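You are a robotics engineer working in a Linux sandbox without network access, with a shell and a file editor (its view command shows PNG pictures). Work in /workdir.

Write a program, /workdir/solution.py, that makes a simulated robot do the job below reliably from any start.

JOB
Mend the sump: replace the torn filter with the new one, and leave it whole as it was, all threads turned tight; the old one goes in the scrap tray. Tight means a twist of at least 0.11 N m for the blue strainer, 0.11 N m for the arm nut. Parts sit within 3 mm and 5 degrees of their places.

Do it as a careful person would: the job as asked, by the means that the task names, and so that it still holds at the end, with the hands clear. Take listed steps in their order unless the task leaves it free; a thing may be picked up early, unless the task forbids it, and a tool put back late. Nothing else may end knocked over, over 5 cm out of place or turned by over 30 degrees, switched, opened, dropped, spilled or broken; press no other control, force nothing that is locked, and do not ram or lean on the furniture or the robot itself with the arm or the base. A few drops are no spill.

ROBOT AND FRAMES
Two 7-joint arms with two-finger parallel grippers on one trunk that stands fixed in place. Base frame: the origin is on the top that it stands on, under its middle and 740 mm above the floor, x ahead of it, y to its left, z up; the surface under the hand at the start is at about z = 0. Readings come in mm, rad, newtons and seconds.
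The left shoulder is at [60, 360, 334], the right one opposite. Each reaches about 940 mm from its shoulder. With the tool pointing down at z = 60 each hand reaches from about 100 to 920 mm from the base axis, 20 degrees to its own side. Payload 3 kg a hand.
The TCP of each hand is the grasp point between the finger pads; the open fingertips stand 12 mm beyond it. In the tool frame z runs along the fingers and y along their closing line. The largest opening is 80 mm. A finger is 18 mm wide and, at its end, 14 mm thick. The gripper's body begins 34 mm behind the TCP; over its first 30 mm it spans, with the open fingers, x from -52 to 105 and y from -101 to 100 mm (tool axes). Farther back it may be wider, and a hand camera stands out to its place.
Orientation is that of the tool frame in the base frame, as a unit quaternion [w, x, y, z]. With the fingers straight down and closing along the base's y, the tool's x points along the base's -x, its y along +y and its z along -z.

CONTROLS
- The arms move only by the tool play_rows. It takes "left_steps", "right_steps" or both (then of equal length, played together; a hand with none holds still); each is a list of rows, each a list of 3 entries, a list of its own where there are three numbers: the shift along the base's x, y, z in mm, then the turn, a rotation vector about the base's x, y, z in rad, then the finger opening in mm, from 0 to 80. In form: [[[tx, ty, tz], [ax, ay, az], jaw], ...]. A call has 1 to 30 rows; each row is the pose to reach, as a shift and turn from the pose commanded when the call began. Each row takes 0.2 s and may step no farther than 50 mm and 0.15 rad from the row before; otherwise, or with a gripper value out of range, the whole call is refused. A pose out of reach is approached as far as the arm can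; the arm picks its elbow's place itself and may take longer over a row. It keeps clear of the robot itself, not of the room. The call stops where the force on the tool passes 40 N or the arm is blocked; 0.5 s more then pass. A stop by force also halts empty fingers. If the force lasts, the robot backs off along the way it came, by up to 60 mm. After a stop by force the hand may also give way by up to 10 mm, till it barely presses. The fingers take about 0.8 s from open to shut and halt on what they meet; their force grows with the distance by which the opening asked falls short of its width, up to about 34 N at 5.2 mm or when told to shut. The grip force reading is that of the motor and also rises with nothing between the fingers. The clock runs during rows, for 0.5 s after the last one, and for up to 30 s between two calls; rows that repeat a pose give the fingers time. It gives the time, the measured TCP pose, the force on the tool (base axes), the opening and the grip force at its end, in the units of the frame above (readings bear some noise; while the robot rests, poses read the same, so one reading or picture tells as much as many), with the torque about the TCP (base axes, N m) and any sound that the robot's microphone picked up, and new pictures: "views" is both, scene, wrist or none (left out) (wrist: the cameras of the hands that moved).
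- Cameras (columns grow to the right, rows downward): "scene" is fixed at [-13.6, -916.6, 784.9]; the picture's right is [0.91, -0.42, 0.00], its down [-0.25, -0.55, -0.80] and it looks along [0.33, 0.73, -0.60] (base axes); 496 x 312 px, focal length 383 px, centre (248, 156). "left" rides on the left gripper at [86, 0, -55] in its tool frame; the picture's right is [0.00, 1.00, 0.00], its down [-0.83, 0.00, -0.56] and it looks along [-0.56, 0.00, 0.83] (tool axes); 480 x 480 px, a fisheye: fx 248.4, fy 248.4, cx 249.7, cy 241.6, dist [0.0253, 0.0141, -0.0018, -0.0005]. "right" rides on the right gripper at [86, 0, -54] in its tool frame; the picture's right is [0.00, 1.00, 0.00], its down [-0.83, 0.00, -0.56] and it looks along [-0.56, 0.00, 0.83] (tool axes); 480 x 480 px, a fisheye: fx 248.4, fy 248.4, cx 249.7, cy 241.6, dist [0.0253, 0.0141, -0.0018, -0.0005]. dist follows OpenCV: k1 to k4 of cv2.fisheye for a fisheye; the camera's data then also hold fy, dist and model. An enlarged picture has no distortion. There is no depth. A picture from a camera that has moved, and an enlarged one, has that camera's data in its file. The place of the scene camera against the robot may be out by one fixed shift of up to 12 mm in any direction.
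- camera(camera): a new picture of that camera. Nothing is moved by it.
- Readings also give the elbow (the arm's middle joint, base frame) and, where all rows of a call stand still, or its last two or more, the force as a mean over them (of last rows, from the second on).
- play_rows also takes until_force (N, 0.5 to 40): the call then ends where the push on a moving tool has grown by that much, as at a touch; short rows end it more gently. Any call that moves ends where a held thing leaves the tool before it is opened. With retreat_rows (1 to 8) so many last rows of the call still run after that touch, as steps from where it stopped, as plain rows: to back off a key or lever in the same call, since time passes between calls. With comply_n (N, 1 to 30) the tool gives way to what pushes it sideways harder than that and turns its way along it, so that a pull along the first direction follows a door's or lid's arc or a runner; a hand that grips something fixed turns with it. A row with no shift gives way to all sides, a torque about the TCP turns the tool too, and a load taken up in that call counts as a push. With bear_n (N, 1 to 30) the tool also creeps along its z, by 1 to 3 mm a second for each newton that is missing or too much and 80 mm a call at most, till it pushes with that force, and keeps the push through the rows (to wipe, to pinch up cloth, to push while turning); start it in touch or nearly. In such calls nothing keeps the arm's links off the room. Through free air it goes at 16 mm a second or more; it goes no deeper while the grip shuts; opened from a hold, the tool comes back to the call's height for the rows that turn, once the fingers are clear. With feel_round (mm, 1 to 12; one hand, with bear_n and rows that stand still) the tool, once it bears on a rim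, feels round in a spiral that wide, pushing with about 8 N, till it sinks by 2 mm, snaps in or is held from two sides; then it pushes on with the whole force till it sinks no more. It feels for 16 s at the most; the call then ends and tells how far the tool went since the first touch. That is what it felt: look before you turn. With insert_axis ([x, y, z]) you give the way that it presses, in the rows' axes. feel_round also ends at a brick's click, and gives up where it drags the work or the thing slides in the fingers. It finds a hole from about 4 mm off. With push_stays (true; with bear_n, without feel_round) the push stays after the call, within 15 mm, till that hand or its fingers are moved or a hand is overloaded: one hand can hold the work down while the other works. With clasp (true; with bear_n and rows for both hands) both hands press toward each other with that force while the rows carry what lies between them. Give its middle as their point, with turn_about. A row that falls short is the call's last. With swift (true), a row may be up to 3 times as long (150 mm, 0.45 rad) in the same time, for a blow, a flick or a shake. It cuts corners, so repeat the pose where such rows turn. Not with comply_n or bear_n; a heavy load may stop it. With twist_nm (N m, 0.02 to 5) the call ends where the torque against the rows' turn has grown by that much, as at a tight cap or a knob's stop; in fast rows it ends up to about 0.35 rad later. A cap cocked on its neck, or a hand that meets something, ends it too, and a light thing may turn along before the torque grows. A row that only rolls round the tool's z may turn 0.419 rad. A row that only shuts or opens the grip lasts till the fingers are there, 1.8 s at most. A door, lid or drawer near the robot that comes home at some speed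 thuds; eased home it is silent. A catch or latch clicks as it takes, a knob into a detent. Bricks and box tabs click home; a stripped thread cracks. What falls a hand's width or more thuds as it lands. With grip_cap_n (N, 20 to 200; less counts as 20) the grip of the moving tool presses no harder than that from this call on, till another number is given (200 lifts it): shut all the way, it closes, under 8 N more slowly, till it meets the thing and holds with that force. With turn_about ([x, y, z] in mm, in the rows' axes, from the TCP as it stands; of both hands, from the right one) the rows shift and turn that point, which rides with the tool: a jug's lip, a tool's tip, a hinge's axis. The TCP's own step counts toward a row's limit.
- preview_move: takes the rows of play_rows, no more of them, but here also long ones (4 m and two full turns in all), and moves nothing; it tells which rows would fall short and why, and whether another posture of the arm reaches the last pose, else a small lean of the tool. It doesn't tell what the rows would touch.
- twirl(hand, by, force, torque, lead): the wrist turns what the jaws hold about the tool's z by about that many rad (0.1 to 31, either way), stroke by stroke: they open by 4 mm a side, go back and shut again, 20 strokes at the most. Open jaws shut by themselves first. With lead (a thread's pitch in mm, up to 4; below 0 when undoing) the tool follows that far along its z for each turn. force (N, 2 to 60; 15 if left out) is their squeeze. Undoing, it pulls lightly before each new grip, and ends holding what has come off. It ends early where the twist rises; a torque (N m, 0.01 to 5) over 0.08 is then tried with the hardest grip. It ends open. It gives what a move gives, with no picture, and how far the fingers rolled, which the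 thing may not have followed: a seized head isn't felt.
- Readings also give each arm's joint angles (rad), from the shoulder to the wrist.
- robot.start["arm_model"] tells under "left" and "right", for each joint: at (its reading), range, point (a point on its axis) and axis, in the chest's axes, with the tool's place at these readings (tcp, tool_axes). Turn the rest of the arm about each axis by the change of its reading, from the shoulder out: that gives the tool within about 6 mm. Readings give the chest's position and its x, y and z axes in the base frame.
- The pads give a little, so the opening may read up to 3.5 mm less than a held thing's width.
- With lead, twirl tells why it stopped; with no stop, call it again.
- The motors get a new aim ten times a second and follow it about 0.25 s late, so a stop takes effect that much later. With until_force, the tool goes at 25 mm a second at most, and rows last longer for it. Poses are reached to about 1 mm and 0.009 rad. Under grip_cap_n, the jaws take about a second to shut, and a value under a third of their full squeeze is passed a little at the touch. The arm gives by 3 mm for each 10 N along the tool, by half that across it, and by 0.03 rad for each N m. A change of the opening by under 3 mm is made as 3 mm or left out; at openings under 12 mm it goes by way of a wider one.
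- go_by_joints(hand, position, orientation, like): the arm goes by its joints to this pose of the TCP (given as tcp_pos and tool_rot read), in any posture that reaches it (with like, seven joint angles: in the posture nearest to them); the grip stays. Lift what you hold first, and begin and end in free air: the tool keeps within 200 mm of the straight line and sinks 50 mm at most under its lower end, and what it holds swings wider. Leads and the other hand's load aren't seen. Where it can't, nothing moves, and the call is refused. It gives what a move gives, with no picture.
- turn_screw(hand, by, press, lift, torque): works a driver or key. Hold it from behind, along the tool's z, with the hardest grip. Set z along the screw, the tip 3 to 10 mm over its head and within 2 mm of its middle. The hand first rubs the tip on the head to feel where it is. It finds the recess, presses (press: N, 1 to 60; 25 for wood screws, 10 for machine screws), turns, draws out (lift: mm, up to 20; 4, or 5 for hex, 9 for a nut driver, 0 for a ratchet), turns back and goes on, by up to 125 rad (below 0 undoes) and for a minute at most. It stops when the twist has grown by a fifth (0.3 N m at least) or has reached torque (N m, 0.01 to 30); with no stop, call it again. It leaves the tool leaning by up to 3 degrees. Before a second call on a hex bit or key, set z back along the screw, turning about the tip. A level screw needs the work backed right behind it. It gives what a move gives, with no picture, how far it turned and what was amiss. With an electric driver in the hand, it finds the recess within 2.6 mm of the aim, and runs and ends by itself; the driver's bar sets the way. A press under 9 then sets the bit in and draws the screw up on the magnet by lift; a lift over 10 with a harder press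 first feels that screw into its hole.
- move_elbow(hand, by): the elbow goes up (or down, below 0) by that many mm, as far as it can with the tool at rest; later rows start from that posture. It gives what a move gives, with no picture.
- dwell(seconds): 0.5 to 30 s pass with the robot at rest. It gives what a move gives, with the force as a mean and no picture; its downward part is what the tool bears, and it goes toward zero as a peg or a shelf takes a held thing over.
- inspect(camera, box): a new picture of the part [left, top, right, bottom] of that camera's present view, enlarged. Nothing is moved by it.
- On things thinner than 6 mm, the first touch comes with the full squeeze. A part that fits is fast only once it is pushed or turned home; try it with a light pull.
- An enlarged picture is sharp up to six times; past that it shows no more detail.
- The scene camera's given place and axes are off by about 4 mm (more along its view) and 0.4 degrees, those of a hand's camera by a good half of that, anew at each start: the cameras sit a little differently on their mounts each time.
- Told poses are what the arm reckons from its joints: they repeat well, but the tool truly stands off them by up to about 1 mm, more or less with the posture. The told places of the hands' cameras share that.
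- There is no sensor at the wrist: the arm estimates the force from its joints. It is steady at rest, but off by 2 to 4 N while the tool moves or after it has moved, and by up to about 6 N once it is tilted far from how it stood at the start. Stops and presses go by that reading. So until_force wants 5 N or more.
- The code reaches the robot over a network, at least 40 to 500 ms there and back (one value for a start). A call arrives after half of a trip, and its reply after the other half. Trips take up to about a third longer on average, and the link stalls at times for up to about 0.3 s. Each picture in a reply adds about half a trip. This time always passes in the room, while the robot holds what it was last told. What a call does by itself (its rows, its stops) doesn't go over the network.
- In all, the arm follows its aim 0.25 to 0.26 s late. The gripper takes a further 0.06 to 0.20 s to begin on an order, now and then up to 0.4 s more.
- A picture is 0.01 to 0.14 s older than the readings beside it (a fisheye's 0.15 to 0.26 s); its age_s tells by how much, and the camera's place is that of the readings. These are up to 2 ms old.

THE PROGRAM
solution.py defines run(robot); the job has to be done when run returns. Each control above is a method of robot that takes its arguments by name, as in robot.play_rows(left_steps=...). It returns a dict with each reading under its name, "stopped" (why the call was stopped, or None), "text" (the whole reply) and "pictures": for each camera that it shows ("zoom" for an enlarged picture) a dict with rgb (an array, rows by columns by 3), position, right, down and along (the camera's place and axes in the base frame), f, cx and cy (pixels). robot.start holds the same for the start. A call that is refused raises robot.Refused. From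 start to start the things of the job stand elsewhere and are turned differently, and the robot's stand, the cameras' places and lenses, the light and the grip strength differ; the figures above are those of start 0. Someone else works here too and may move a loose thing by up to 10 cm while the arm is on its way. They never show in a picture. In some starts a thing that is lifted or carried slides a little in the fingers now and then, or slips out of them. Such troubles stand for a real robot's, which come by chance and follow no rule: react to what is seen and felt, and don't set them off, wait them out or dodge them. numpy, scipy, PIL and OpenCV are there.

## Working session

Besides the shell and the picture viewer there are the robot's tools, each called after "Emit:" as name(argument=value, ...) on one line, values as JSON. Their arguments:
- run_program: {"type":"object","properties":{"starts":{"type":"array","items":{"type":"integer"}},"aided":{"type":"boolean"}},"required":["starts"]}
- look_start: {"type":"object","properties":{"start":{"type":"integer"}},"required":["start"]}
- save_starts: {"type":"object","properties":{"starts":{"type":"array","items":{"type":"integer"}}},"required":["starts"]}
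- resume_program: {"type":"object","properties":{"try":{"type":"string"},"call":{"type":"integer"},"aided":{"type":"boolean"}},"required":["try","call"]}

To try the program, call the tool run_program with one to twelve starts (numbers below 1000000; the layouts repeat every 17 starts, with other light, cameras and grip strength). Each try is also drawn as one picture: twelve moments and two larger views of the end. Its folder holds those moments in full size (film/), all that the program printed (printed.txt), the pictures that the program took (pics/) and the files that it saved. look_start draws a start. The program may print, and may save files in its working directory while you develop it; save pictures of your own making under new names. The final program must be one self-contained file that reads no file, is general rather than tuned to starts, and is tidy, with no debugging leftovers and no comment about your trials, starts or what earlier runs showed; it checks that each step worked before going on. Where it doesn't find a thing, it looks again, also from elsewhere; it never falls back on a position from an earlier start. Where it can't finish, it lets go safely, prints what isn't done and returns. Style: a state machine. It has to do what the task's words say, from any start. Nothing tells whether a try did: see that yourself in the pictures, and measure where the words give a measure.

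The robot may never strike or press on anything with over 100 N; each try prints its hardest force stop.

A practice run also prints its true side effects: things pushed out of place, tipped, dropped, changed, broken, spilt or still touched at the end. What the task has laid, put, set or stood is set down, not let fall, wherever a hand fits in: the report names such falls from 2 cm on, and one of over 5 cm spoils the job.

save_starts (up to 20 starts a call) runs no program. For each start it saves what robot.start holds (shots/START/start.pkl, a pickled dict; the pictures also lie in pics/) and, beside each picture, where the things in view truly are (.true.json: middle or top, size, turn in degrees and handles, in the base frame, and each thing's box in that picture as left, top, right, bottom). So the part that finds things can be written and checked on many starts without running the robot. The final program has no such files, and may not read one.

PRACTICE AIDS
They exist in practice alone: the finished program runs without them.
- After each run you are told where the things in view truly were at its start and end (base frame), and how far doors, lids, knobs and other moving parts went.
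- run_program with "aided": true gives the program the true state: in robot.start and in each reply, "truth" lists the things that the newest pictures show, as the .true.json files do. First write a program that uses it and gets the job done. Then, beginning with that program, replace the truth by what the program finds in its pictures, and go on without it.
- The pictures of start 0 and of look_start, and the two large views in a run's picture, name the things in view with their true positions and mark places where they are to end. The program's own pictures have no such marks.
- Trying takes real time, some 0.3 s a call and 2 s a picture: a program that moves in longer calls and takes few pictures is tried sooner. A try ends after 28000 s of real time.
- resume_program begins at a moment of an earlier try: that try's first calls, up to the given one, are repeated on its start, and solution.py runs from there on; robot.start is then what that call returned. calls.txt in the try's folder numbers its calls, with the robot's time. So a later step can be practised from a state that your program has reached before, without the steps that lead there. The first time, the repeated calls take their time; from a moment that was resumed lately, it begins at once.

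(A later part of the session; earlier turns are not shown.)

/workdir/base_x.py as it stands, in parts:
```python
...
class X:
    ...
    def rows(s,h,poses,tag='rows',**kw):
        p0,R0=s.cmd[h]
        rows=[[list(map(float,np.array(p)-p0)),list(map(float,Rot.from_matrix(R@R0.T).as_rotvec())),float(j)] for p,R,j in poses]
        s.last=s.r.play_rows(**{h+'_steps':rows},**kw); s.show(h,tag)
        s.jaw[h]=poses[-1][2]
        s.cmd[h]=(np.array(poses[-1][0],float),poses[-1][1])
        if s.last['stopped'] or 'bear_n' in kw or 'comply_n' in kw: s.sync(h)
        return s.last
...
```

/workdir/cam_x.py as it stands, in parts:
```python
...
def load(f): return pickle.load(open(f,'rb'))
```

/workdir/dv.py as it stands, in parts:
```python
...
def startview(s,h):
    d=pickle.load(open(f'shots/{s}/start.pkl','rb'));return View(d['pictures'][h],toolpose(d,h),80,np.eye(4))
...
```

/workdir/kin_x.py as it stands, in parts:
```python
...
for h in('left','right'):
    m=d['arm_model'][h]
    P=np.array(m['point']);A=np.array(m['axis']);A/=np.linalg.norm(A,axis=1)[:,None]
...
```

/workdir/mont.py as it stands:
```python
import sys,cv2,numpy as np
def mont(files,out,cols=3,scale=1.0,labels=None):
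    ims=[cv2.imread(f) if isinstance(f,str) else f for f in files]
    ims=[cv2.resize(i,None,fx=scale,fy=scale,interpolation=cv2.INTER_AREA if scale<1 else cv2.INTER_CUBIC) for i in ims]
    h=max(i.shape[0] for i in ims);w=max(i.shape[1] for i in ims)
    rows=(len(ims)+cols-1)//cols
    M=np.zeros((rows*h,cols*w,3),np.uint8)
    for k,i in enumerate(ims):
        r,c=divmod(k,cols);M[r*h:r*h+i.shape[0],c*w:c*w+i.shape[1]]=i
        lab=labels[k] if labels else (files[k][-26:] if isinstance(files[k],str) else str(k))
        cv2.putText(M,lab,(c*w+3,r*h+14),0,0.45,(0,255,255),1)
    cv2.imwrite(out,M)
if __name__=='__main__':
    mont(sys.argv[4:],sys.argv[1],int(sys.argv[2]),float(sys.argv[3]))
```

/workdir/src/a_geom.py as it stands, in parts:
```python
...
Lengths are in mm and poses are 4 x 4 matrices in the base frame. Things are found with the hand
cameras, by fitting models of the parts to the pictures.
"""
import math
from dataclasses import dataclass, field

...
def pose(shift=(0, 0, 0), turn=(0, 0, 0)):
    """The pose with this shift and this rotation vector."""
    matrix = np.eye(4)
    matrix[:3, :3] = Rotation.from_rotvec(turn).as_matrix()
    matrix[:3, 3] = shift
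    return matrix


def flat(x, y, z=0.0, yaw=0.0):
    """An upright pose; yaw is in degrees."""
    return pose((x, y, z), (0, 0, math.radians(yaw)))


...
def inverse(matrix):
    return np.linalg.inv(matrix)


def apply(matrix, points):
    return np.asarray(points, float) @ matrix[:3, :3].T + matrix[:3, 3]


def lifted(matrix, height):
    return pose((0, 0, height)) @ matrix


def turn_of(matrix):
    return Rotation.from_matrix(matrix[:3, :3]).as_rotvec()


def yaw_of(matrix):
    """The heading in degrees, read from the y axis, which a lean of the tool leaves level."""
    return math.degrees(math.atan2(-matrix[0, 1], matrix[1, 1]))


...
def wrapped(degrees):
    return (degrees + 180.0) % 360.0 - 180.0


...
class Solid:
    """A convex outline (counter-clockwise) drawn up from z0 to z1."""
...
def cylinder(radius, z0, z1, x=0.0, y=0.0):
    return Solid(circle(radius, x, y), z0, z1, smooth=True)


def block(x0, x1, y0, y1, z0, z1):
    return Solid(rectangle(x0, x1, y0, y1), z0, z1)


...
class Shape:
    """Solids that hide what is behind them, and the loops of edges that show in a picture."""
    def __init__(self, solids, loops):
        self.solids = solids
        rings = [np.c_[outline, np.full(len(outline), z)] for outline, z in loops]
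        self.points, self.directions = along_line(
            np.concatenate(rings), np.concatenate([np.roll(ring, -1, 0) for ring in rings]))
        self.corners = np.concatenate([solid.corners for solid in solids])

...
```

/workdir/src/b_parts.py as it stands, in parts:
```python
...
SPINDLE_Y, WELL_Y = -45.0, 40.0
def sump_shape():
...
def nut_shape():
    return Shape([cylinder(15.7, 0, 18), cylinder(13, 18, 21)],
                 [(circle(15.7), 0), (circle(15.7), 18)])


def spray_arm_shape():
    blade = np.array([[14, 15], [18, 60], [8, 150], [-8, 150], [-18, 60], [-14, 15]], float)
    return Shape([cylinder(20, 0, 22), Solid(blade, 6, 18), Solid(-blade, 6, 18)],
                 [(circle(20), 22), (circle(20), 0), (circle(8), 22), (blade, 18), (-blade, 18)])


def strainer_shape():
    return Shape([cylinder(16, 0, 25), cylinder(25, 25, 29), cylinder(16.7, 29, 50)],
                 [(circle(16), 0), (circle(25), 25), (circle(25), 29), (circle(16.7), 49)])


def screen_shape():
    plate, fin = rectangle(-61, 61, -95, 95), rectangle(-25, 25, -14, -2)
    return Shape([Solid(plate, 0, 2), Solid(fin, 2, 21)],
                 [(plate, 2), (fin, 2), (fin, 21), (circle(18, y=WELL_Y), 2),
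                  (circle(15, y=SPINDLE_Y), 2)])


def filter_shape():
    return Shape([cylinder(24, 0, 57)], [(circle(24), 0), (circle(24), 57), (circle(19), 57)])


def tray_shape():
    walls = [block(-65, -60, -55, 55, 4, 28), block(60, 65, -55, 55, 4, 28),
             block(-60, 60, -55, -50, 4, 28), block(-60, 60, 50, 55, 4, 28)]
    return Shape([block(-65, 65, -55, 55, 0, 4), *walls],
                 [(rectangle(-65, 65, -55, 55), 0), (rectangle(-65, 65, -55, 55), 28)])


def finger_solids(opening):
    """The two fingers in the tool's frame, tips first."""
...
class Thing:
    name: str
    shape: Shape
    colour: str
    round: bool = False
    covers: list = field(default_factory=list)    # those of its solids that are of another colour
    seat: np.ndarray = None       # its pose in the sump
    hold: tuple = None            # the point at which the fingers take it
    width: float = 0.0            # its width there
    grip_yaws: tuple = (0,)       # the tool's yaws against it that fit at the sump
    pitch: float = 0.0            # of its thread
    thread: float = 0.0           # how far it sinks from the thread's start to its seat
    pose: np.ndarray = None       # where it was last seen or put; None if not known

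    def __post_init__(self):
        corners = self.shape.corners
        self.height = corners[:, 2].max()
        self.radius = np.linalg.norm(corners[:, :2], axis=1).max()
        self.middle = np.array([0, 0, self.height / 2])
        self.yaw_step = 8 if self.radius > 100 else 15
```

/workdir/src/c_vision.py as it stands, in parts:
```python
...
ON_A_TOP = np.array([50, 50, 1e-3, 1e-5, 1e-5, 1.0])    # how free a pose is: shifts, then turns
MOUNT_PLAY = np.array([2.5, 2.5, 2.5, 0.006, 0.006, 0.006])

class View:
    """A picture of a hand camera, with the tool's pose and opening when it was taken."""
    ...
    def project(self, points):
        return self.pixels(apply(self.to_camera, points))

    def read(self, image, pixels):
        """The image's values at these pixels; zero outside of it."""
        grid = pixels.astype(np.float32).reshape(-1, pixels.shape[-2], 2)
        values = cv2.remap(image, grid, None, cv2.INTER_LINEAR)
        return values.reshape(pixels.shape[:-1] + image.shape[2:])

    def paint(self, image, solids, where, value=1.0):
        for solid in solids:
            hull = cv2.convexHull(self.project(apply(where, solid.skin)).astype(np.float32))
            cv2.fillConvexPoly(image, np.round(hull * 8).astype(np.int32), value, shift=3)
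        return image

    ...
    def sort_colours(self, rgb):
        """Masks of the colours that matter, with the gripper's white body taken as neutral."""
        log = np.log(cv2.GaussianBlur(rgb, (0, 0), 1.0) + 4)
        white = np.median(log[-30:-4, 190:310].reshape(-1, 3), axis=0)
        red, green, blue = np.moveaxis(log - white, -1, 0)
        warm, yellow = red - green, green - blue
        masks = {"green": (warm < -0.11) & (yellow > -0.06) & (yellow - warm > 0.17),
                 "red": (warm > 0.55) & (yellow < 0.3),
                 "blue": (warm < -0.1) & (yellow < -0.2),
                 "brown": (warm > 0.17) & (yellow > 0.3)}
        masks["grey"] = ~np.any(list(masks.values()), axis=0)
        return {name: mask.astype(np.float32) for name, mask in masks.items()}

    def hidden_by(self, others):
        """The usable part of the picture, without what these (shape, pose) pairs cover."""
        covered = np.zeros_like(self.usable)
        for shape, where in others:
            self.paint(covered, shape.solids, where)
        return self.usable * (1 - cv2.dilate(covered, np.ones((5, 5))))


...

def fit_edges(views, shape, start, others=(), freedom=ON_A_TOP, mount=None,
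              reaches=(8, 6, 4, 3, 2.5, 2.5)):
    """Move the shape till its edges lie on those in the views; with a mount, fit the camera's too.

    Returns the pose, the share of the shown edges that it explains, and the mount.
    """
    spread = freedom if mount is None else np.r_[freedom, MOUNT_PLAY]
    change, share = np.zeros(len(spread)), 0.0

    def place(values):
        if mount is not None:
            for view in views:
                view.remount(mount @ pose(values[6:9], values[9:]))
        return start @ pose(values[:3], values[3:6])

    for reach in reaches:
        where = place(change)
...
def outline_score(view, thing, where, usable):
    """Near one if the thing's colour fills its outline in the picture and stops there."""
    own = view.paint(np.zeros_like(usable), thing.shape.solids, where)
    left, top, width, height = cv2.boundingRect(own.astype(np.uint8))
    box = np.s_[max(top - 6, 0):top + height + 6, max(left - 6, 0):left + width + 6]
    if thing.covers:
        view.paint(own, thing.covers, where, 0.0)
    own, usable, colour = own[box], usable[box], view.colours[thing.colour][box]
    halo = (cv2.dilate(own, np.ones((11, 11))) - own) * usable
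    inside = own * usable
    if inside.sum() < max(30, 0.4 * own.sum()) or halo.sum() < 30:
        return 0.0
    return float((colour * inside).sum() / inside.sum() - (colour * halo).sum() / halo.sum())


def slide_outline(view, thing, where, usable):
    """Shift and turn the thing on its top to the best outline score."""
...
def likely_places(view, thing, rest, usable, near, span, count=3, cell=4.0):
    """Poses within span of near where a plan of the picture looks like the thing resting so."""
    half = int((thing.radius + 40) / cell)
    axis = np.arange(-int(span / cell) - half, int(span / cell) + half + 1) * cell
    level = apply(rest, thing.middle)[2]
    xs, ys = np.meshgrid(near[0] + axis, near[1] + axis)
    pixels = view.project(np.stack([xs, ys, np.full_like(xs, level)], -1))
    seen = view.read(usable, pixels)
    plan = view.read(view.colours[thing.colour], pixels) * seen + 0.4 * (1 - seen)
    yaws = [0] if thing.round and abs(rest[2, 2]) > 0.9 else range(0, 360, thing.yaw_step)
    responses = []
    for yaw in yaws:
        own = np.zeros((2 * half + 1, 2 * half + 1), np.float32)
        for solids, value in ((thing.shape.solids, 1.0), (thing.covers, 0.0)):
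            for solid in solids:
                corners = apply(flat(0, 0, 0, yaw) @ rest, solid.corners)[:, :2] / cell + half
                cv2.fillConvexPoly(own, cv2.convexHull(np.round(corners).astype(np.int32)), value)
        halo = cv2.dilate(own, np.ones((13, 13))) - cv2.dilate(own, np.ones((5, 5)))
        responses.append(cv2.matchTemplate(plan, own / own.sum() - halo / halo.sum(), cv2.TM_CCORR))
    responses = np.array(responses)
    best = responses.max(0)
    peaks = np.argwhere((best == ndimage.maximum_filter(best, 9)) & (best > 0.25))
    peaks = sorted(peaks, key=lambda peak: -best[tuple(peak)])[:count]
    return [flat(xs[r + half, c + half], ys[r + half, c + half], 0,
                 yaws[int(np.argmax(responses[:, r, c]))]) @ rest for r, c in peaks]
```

View /workdir/tmp/a.png

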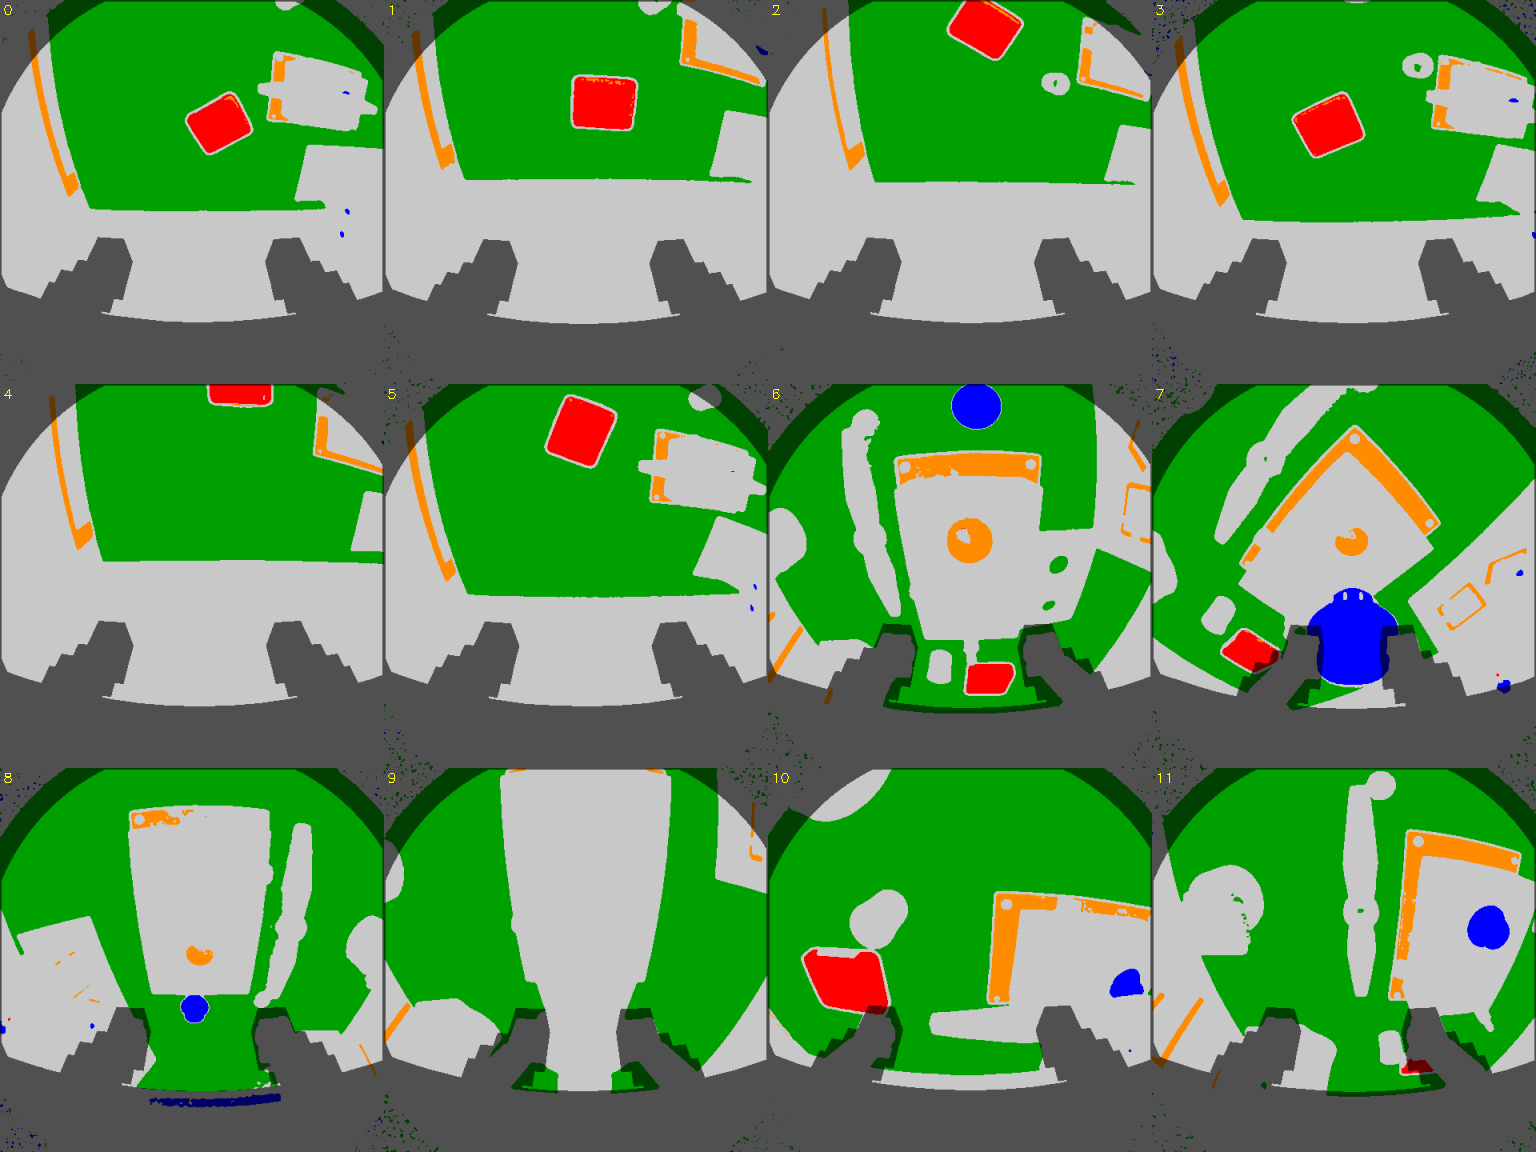

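```bash
cd /workdir; python3 - <<'E'
s=open('src/c_vision.py').read()
s=s.replace("""    if thing.covers:
        view.paint(own, thing.covers, where, 0.0)
""","")
s=s.replace("""        for solids, value in ((thing.shape.solids, 1.0), (thing.covers, 0.0)):
            for solid in solids:
                corners = apply(flat(0, 0, 0, yaw) @ rest, solid.corners)[:, :2] / cell + half
                cv2.fillConvexPoly(own, cv2.convexHull(np.round(corners).astype(np.int32)), value)
""","""        for solid in thing.shape.solids:
            corners = apply(flat(0, 0, 0, yaw) @ rest, solid.corners)[:, :2] / cell + half
            cv2.fillConvexPoly(own, cv2.convexHull(np.round(corners).astype(np.int32)), 1.0)
""")
s=s.replace("""        return {name: mask.astype""","""        masks["any"] = ~masks["green"]
        return {name: mask.astype""").replace("< 268","< 276")
s+='''
def search(view, thing, others, near, span, rests):
    """The thing's pose on the table within span of near, resting in one of these ways, or None."""
    usable = view.hidden_by(others)
    found = []
    for rest in rests:
        for guess in likely_places(view, thing, rest, usable, near, span):
            guess, score = slide_outline(view, thing, guess, usable)
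            if score < 0.5:
                continue
            middle = pose(apply(guess, thing.middle))
            for yaw in (0, 180) if not thing.round else (0,):
                start = middle @ flat(0, 0, 0, yaw) @ inverse(middle) @ guess
                where, share, _ = fit_edges([view], thing.shape, start, others, ON_A_TOP)
                found.append((share + outline_score(view, thing, where, usable), share, where))
    quality, share, where = max(found, key=lambda entry: entry[0], default=(0, 0, None))
    return where if quality > 1.25 and share > 0.45 else None

'''
s=s.replace("""        return start @ pose(values[:3], values[3:6])
""","""        return axes @ pose(values[:3], values[3:6]) @ inverse(axes) @ start
""").replace("""    change, share = np.zeros(len(spread)), 0.0
""","""    axes = pose(apply(start, shape.corners.mean(0))) if axes is None else axes
    change, share = np.zeros(len(spread)), 0.0
""").replace("freedom=ON_A_TOP, mount=None,","freedom=ON_A_TOP, axes=None, mount=None,")
s=s.replace("MOUNT_PLAY =","IN_THE_GRIP = np.array([5, 0.7, 5, 0.01, 0.2, 0.02])\nMOUNT_PLAY =")
open('src/c_vision.py','w').write(s)
s=open('src/b_parts.py').read()
s=s.replace("    covers: list = field(default_factory=list)    # those of its solids that are of another colour\n","")
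s+='''
def make_things():
    """The parts by name, in the order in which the sump comes apart, and the new filter."""
    beside_spindle = (-90, -75, -105)
    things = [
        Thing("arm nut", nut_shape(), "grey", True, flat(0, SPINDLE_Y, 135), (0, 0, 14.5), 31,
              pitch=2, thread=12),
        Thing("spray arm", spray_arm_shape(), "grey", False, flat(0, SPINDLE_Y, 112), (0, 0, 15), 40,
              grip_yaws=(-90, 90)),
        Thing("blue strainer", strainer_shape(), "blue", True, flat(0, WELL_Y, 47), (0, 0, 45), 33,
              grip_yaws=(-45, -135), pitch=4, thread=4),
        Thing("steel screen", screen_shape(), "grey", False, flat(0, 0, 70), (0, -3, 17.5), 50,
              grip_yaws=(90,)),
        Thing("torn filter", filter_shape(), "brown", True, flat(0, WELL_Y, 12), (0, 0, 52), 48,
              grip_yaws=beside_spindle),
        Thing("filter", filter_shape(), "grey", True, flat(0, WELL_Y, 12), (0, 0, 52), 48,
              grip_yaws=beside_spindle),
        Thing("scrap tray", tray_shape(), "red"),
        Thing("sump", sump_shape(), "any")]
    return {thing.name: thing for thing in things}

'''
s=s.replace("grip_yaws: tuple = (0,)       # the tool's yaws against it that fit at the sump","grip_yaws: tuple = ()         # the tool's yaws that fit at the sump; none if all do")
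open('src/b_parts.py','w').write(s)
s=open('src/a_geom.py').read()
s=s.replace("from dataclasses import dataclass, field","from dataclasses import dataclass")
s=s.replace("""        self.solids = solids
""","""        self.solids, self.loops = solids, loops
""")
s+='''
def joined(placed):
    """One shape from (shape, pose) pairs; the poses are plain shifts."""
    solids, loops = [], []
    for shape, where in placed:
        shift, rise = where[:2, 3], where[2, 3]
        solids += [Solid(s.outline + shift, s.z0 + rise, s.z1 + rise, s.smooth) for s in shape.solids]
        loops += [(outline + shift, z + rise) for outline, z in shape.loops]
    return Shape(solids, loops)


def cloud(solids, spacing=12.0):
    """Points all through the solids' bounding boxes that lie in the solids, for clearance tests."""
    clouds = []
    for solid in solids:
        spans = zip(solid.corners.min(0), solid.corners.max(0))
        axes = [np.linspace(low, high, 2 + int((high - low) / spacing)) for low, high in spans]
        points = np.stack(np.meshgrid(*axes), -1).reshape(-1, 3)
        clouds += [points[(points @ solid.normals.T - solid.offsets).max(1) < 0.5], solid.corners[::3]]
    return np.concatenate(clouds)

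'''
open('src/a_geom.py','w').write(s)
E
cat > src/d_arm.py <<'E'
# ---------------------------------------------------------------------------------------------
# Moving
# ---------------------------------------------------------------------------------------------

class Trouble(Exception):
    """A step didn't work out; it may be tried again."""


class Dropped(Trouble):
    """What the hand held has left it."""


HAND_BODY = cloud([block(-28, 28, -101, 101, -100, -34), block(-52, -28, -18, 18, -74, -36),
                   block(66, 106, -18, 18, -76, -35), cylinder(50, -250, -100)], 14)


class Arm:
    """One arm: its readings, the pose it was last told, and what it holds."""

    def __init__(self, robot, side):
        self.robot, self.side = robot, side
        self.mirror = 1 if side == "left" else -1
        self.shoulder = np.add(robot.start["arm_model"][side]["point"][0],
                               robot.start["chest position"])
        self.note(robot.start)
        self.aim, self.jaw = self.tool, self.opening
        self.mount = np.eye(4)      # the camera's true place against the told one
        self.sump = None            # the sump's pose as this arm measures it
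        self.held, self.grip = None, None       # a thing, and its pose in the tool

    def note(self, reply):
        w, x, y, z = reply[f"{self.side}_tool_rot"]
        self.tool = pose(reply[f"{self.side}_tcp_pos"], Rotation.from_quat([x, y, z, w]).as_rotvec())
        self.opening = reply[f"{self.side}_opening"]
        self.joints = reply[f"{self.side}_joint angles"]

    def bearing(self, point):
        """The point's direction from the shoulder in degrees, and its level distance."""
        x, y = point[:2] - self.shoulder[:2]
        return math.degrees(math.atan2(y, x)), math.hypot(x, y)

    def at_bearing(self, degrees, distance, z):
        angle = math.radians(degrees)
        return np.array([self.shoulder[0] + distance * math.cos(angle),
                         self.shoulder[1] + distance * math.sin(angle), z])

    def easy_yaw(self, point):
        """The tool's yaw there at which the last joint is in the middle of its range."""
        return self.bearing(point)[0] - 45 * self.mirror

    def roll(self, tool):
        return wrapped(yaw_of(tool) - self.easy_yaw(tool[:3, 3]))

    def strain(self, tool):
        """Zero for a pose that is easy for the arm, one where a joint comes to its end."""
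        along = tool[:3, 2]
        flange = tool[:3, 3] - 207 * along - self.shoulder
        outward = flange * [1, 1, 0]
        outward = outward - (outward @ along) * along
        stretch = np.linalg.norm(flange - 88 * outward / np.linalg.norm(outward))
        roll = abs(self.roll(tool))
        return max((265 - stretch) / 75, (stretch - 630) / 75, (roll - 90) / 60, 0.0) + roll / 2000

    def rows_for(self, poses, jaw):
        return [[list(map(float, there[:3, 3] - self.aim[:3, 3])),
                 list(map(float, turn_of(there @ inverse(self.aim)))), float(jaw)] for there in poses]

    def play(self, poses, **options):
        """Go through these poses, one a row. Returns why the arm stopped early, or None."""
        while poses:
            turns = [np.linalg.norm(turn_of(there @ inverse(self.aim))) for there in poses[:30]]
            count = next((k for k, turn in enumerate(turns) if turn > 3.0), len(turns))
            now, poses = poses[:count], poses[count:]
            reply = self.robot.play_rows(**{f"{self.side}_steps": self.rows_for(now, self.jaw)},
                                         **options)
            self.note(reply)
            short = "out of reach" in reply["text"]
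            gave_way = "bear_n" in options or "comply_n" in options
            self.aim = self.tool if reply["stopped"] or short or gave_way else now[-1]
            if self.held and self.opening < self.held.width - 10:
                raise Dropped(f"the {self.held.name} left the {self.side} hand")
            if reply["stopped"] or short:
                return reply["stopped"] or "out of reach"
        return None

    def between(self, start, end, share, round_base):
        """A pose on the way; the wrist turns the way that its last joint allows."""
        first, last = self.bearing(start[:3, 3]), self.bearing(end[:3, 3])
        swing = self.roll(end) - self.roll(start) + last[0] - first[0]
        point = start[:3, 3] + share * (end[:3, 3] - start[:3, 3])
        if round_base:
            point = self.at_bearing(*np.add(first, share * np.subtract(last, first)), point[2])
        rest = turn_of(flat(0, 0, 0, -swing) @ end @ inverse(start))
        there = flat(0, 0, 0, share * swing) @ pose(turn=share * rest) @ start
        there[:3, 3] = point
        return there

    def path(self, start, end, step=42.0, round_base=False, turn_step=0.135):
        """The rows from start to end, with a gentle beginning and ending."""
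        marks = [self.between(start, end, k / 8, round_base) for k in range(9)]
        rows = sum(max(np.linalg.norm(b[:3, 3] - a[:3, 3]) / step,
                       np.linalg.norm(turn_of(b @ inverse(a))) / turn_step)
                   for a, b in zip(marks, marks[1:]))
        count = max(1, math.ceil(rows))
        lengths = np.r_[0.5, np.ones(count - 1), 0.5] if count > 1 else np.ones(1)
        return [self.between(start, end, share, round_base)
                for share in np.cumsum(lengths) / lengths.sum()]

    def follow(self, poses):
        """Move through free air."""
        stopped = self.play(poses)
        if stopped:
            raise Trouble(f"the {self.side} arm stopped on its way: {stopped}")

    def move(self, target, step=42.0):
        self.follow(self.path(self.aim, target, step))

    def settle(self, target):
        """Go to a pose close by, and take out what is left of the level error."""
        self.move(target, 20)
        for _ in range(2):
            error = (target[:3, 3] - self.tool[:3, 3]) * [1, 1, 0]
            if np.linalg.norm(error) < 0.45:
                break
            self.follow([pose(error) @ self.aim])

    def feel(self, target, force=7.0, step=4.0):
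        """Go there slowly, but stop at a touch. Returns whether it touched."""
        return self.play(self.path(self.aim, target, step), until_force=force) is not None

    def rise(self, height):
        """Move up with the fingers as they are; False if something holds the tool back."""
        return not self.feel(lifted(self.aim, height), force=14, step=5)

    def open(self, opening):
        self.held, self.jaw = None, opening
        self.play([self.aim])

    def shut(self, width):
        """Shut the fingers; returns whether they hold something of this width."""
        self.jaw = 0
        self.play([self.aim] * 2)
        return width - 4 < self.opening < width + 3

    def in_reach(self, poses):
        """Whether the robot itself finds that it can go through these poses."""
        rows = self.rows_for(poses, self.jaw)
        return "every row is in reach" in self.robot.preview_move(**{f"{self.side}_steps": rows})["text"]

    def raise_elbow(self):
        """Bring the elbow back up if it has drifted to the side."""
        if abs(self.joints[2]) > 0.9 and abs(self.joints[1]) > 0.5 or abs(self.joints[4]) > 0.7:
            self.note(self.robot.move_elbow(hand=self.side, by=200))
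            self.aim = self.tool

    def look(self):
        picture = self.robot.camera(camera=self.side)["pictures"][self.side]
        return View(picture, self.tool, self.opening, self.mount)

    def body(self, opening):
        """Points of the hand, and of what it holds, in the tool's frame."""
        clouds = [HAND_BODY, cloud(finger_solids(opening), 20)]
        if self.held:
            clouds.append(apply(self.grip, self.held.cloud))
        return np.concatenate(clouds)

E
cat > src/e_bench.py <<'E'
# ---------------------------------------------------------------------------------------------
# The bench: what stands where, and where there is room
# ---------------------------------------------------------------------------------------------

CELL = 5.0
GRID = np.stack(np.meshgrid(np.arange(-200, 1000, CELL), np.arange(-1100, 1100, CELL),
                            indexing="ij"), -1)
UNKNOWN_HEIGHT = 285.0      # taken for all that is neither bare table nor a thing of the job
COLUMN_HEIGHT = 2000.0      # the robot's own uprights


def cells(points):
    index = np.round((points[..., :2] - GRID[0, 0]) / CELL).astype(int)
    return tuple(np.clip(index[..., k], 0, GRID.shape[k] - 1) for k in (0, 1))


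def widened(image, margin):
    size = 2 * int(round(margin / CELL)) + 1
    return cv2.dilate(image, cv2.getStructuringElement(cv2.MORPH_ELLIPSE, (size, size)))


class Bench:
    def __init__(self, things, arms):
        self.things = things
        self.bare = np.zeros(GRID.shape[:2], bool)
        self.columns = np.zeros(GRID.shape[:2], np.float32)
        for centre, radius in [(arm.shoulder[:2], 72) for arm in arms] + [((0, 0), 65)]:
            self.columns[np.linalg.norm(GRID - centre, axis=-1) < radius] = COLUMN_HEIGHT

    def placed(self, without=None):
        """(shape, pose) of all things whose place is known."""
        return [(thing.shape, thing.pose) for thing in self.things.values()
                if thing.pose is not None and thing is not without]

    def note_table(self, view):
        """Mark the table that this view shows to be bare."""
        green = cv2.erode(view.colours["green"] * view.usable, np.ones((3, 3)))
        pixels = view.project(np.dstack([GRID, np.zeros(GRID.shape[:2])]))
        near = np.linalg.norm(GRID - view.eye[:2], axis=-1) < 2.2 * view.eye[2]
        self.bare |= (view.read(green, pixels) > 0.99) & near

    def relief(self, placed):
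        heights = np.zeros(GRID.shape[:2], np.float32)
        for shape, where in placed:
            for solid in shape.solids:
                corners = apply(where, solid.corners)
                layer = np.zeros_like(heights)
                outline = cv2.convexHull(np.c_[cells(corners)[::-1]].astype(np.int32))
                heights = np.maximum(heights, cv2.fillConvexPoly(layer, outline, corners[:, 2].max()))
        return heights

    def heights(self, without=None):
        """How high things stand on each cell, with a margin round them."""
        self.bare |= widened(self.relief(self.placed()), 20) > 0
        unknown = cv2.morphologyEx((~self.bare).astype(np.float32), cv2.MORPH_OPEN, np.ones((5, 5)))
        heights = np.maximum(widened(unknown, 10) * UNKNOWN_HEIGHT, self.columns)
        return np.maximum(heights, widened(self.relief(self.placed(without)), 7))


def headroom(points, heights):
    """How far the nearest of these points is above what stands under it."""
    return float((points[:, 2] - heights[cells(points)]).min())

E
python3 - <<'E'
s=open('/workdir/src/b_parts.py').read()
s=s.replace("        self.yaw_step = 8","        self.cloud = cloud(self.shape.solids)\n        self.yaw_step = 8")
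open('/workdir/src/b_parts.py','w').write(s)
E
python3 - <<'E'
from dv import *
T=make_things()
whole=Thing('w',joined([(T['sump'].shape,np.eye(4))]+[(t.shape,t.seat) for t in list(T.values())[:4]]),'any')
import pickle
for s in [1,2,3,7,9,10,13,14]:
    v=startview(s,'right');tr={t['name']:t for t in json.load(open(f'shots/{s}/pics/000_right.true.json'))['things']}
    t0=time.time();w=search(v,whole,[],(370,-150),300,[np.eye(4)]);t1=time.time()
    print(s,'sump',None if w is None else (np.round(w[:2,3]-tr['steel screen']['centre'][:2],1),round(yaw_of(w),1)),round(t1-t0,1),end=' ')
    o=[] if w is None else [(whole.shape,w)]
    for n in('scrap tray','filter'):
        w=search(v,T[n],o,(370,-350),350,[np.eye(4)])
        print(n,None if w is None else np.round(w[:2,3]-tr[n].get('centre',tr[n].get('top'))[:2],1),end=' ')
    print()
E
```

```text
1 sump (array([ 1.5, -2. ]), -0.4) 0.7 scrap tray None filter [2.  0.7] 
2 sump (array([-0.7, -2.9]), -0.1) 0.6 scrap tray [ 2.9 -5.3] filter [ 0.5 -1.8] 
3 sump (array([ 1.5, -2.7]), -0.1) 0.7 scrap tray [-2.  -6.4] filter [ 2.5 -1.8] 
7 sump (array([ 1.9, -1.2]), -0.8) 0.6 scrap tray [-1.6 -3.7] filter [1.6 0.6] 
9 sump (array([ 2.7, -4.7]), -0.0) 0.7 scrap tray [ 4.8 -2. ] filter None 
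10 sump (array([-0.4, -0.1]), -0.0) 0.9 scrap tray [ 1.1 -5. ] filter [-0.9 -1.6] 
13 sump (array([3.1, 2.3]), 0.1) 0.7 scrap tray [5.9 1.6] filter [1.9 2.6] 
14 sump (array([-1.9,  1.5]), 0.0) 0.5 scrap tray [-2.3  5.7] filter None 
```

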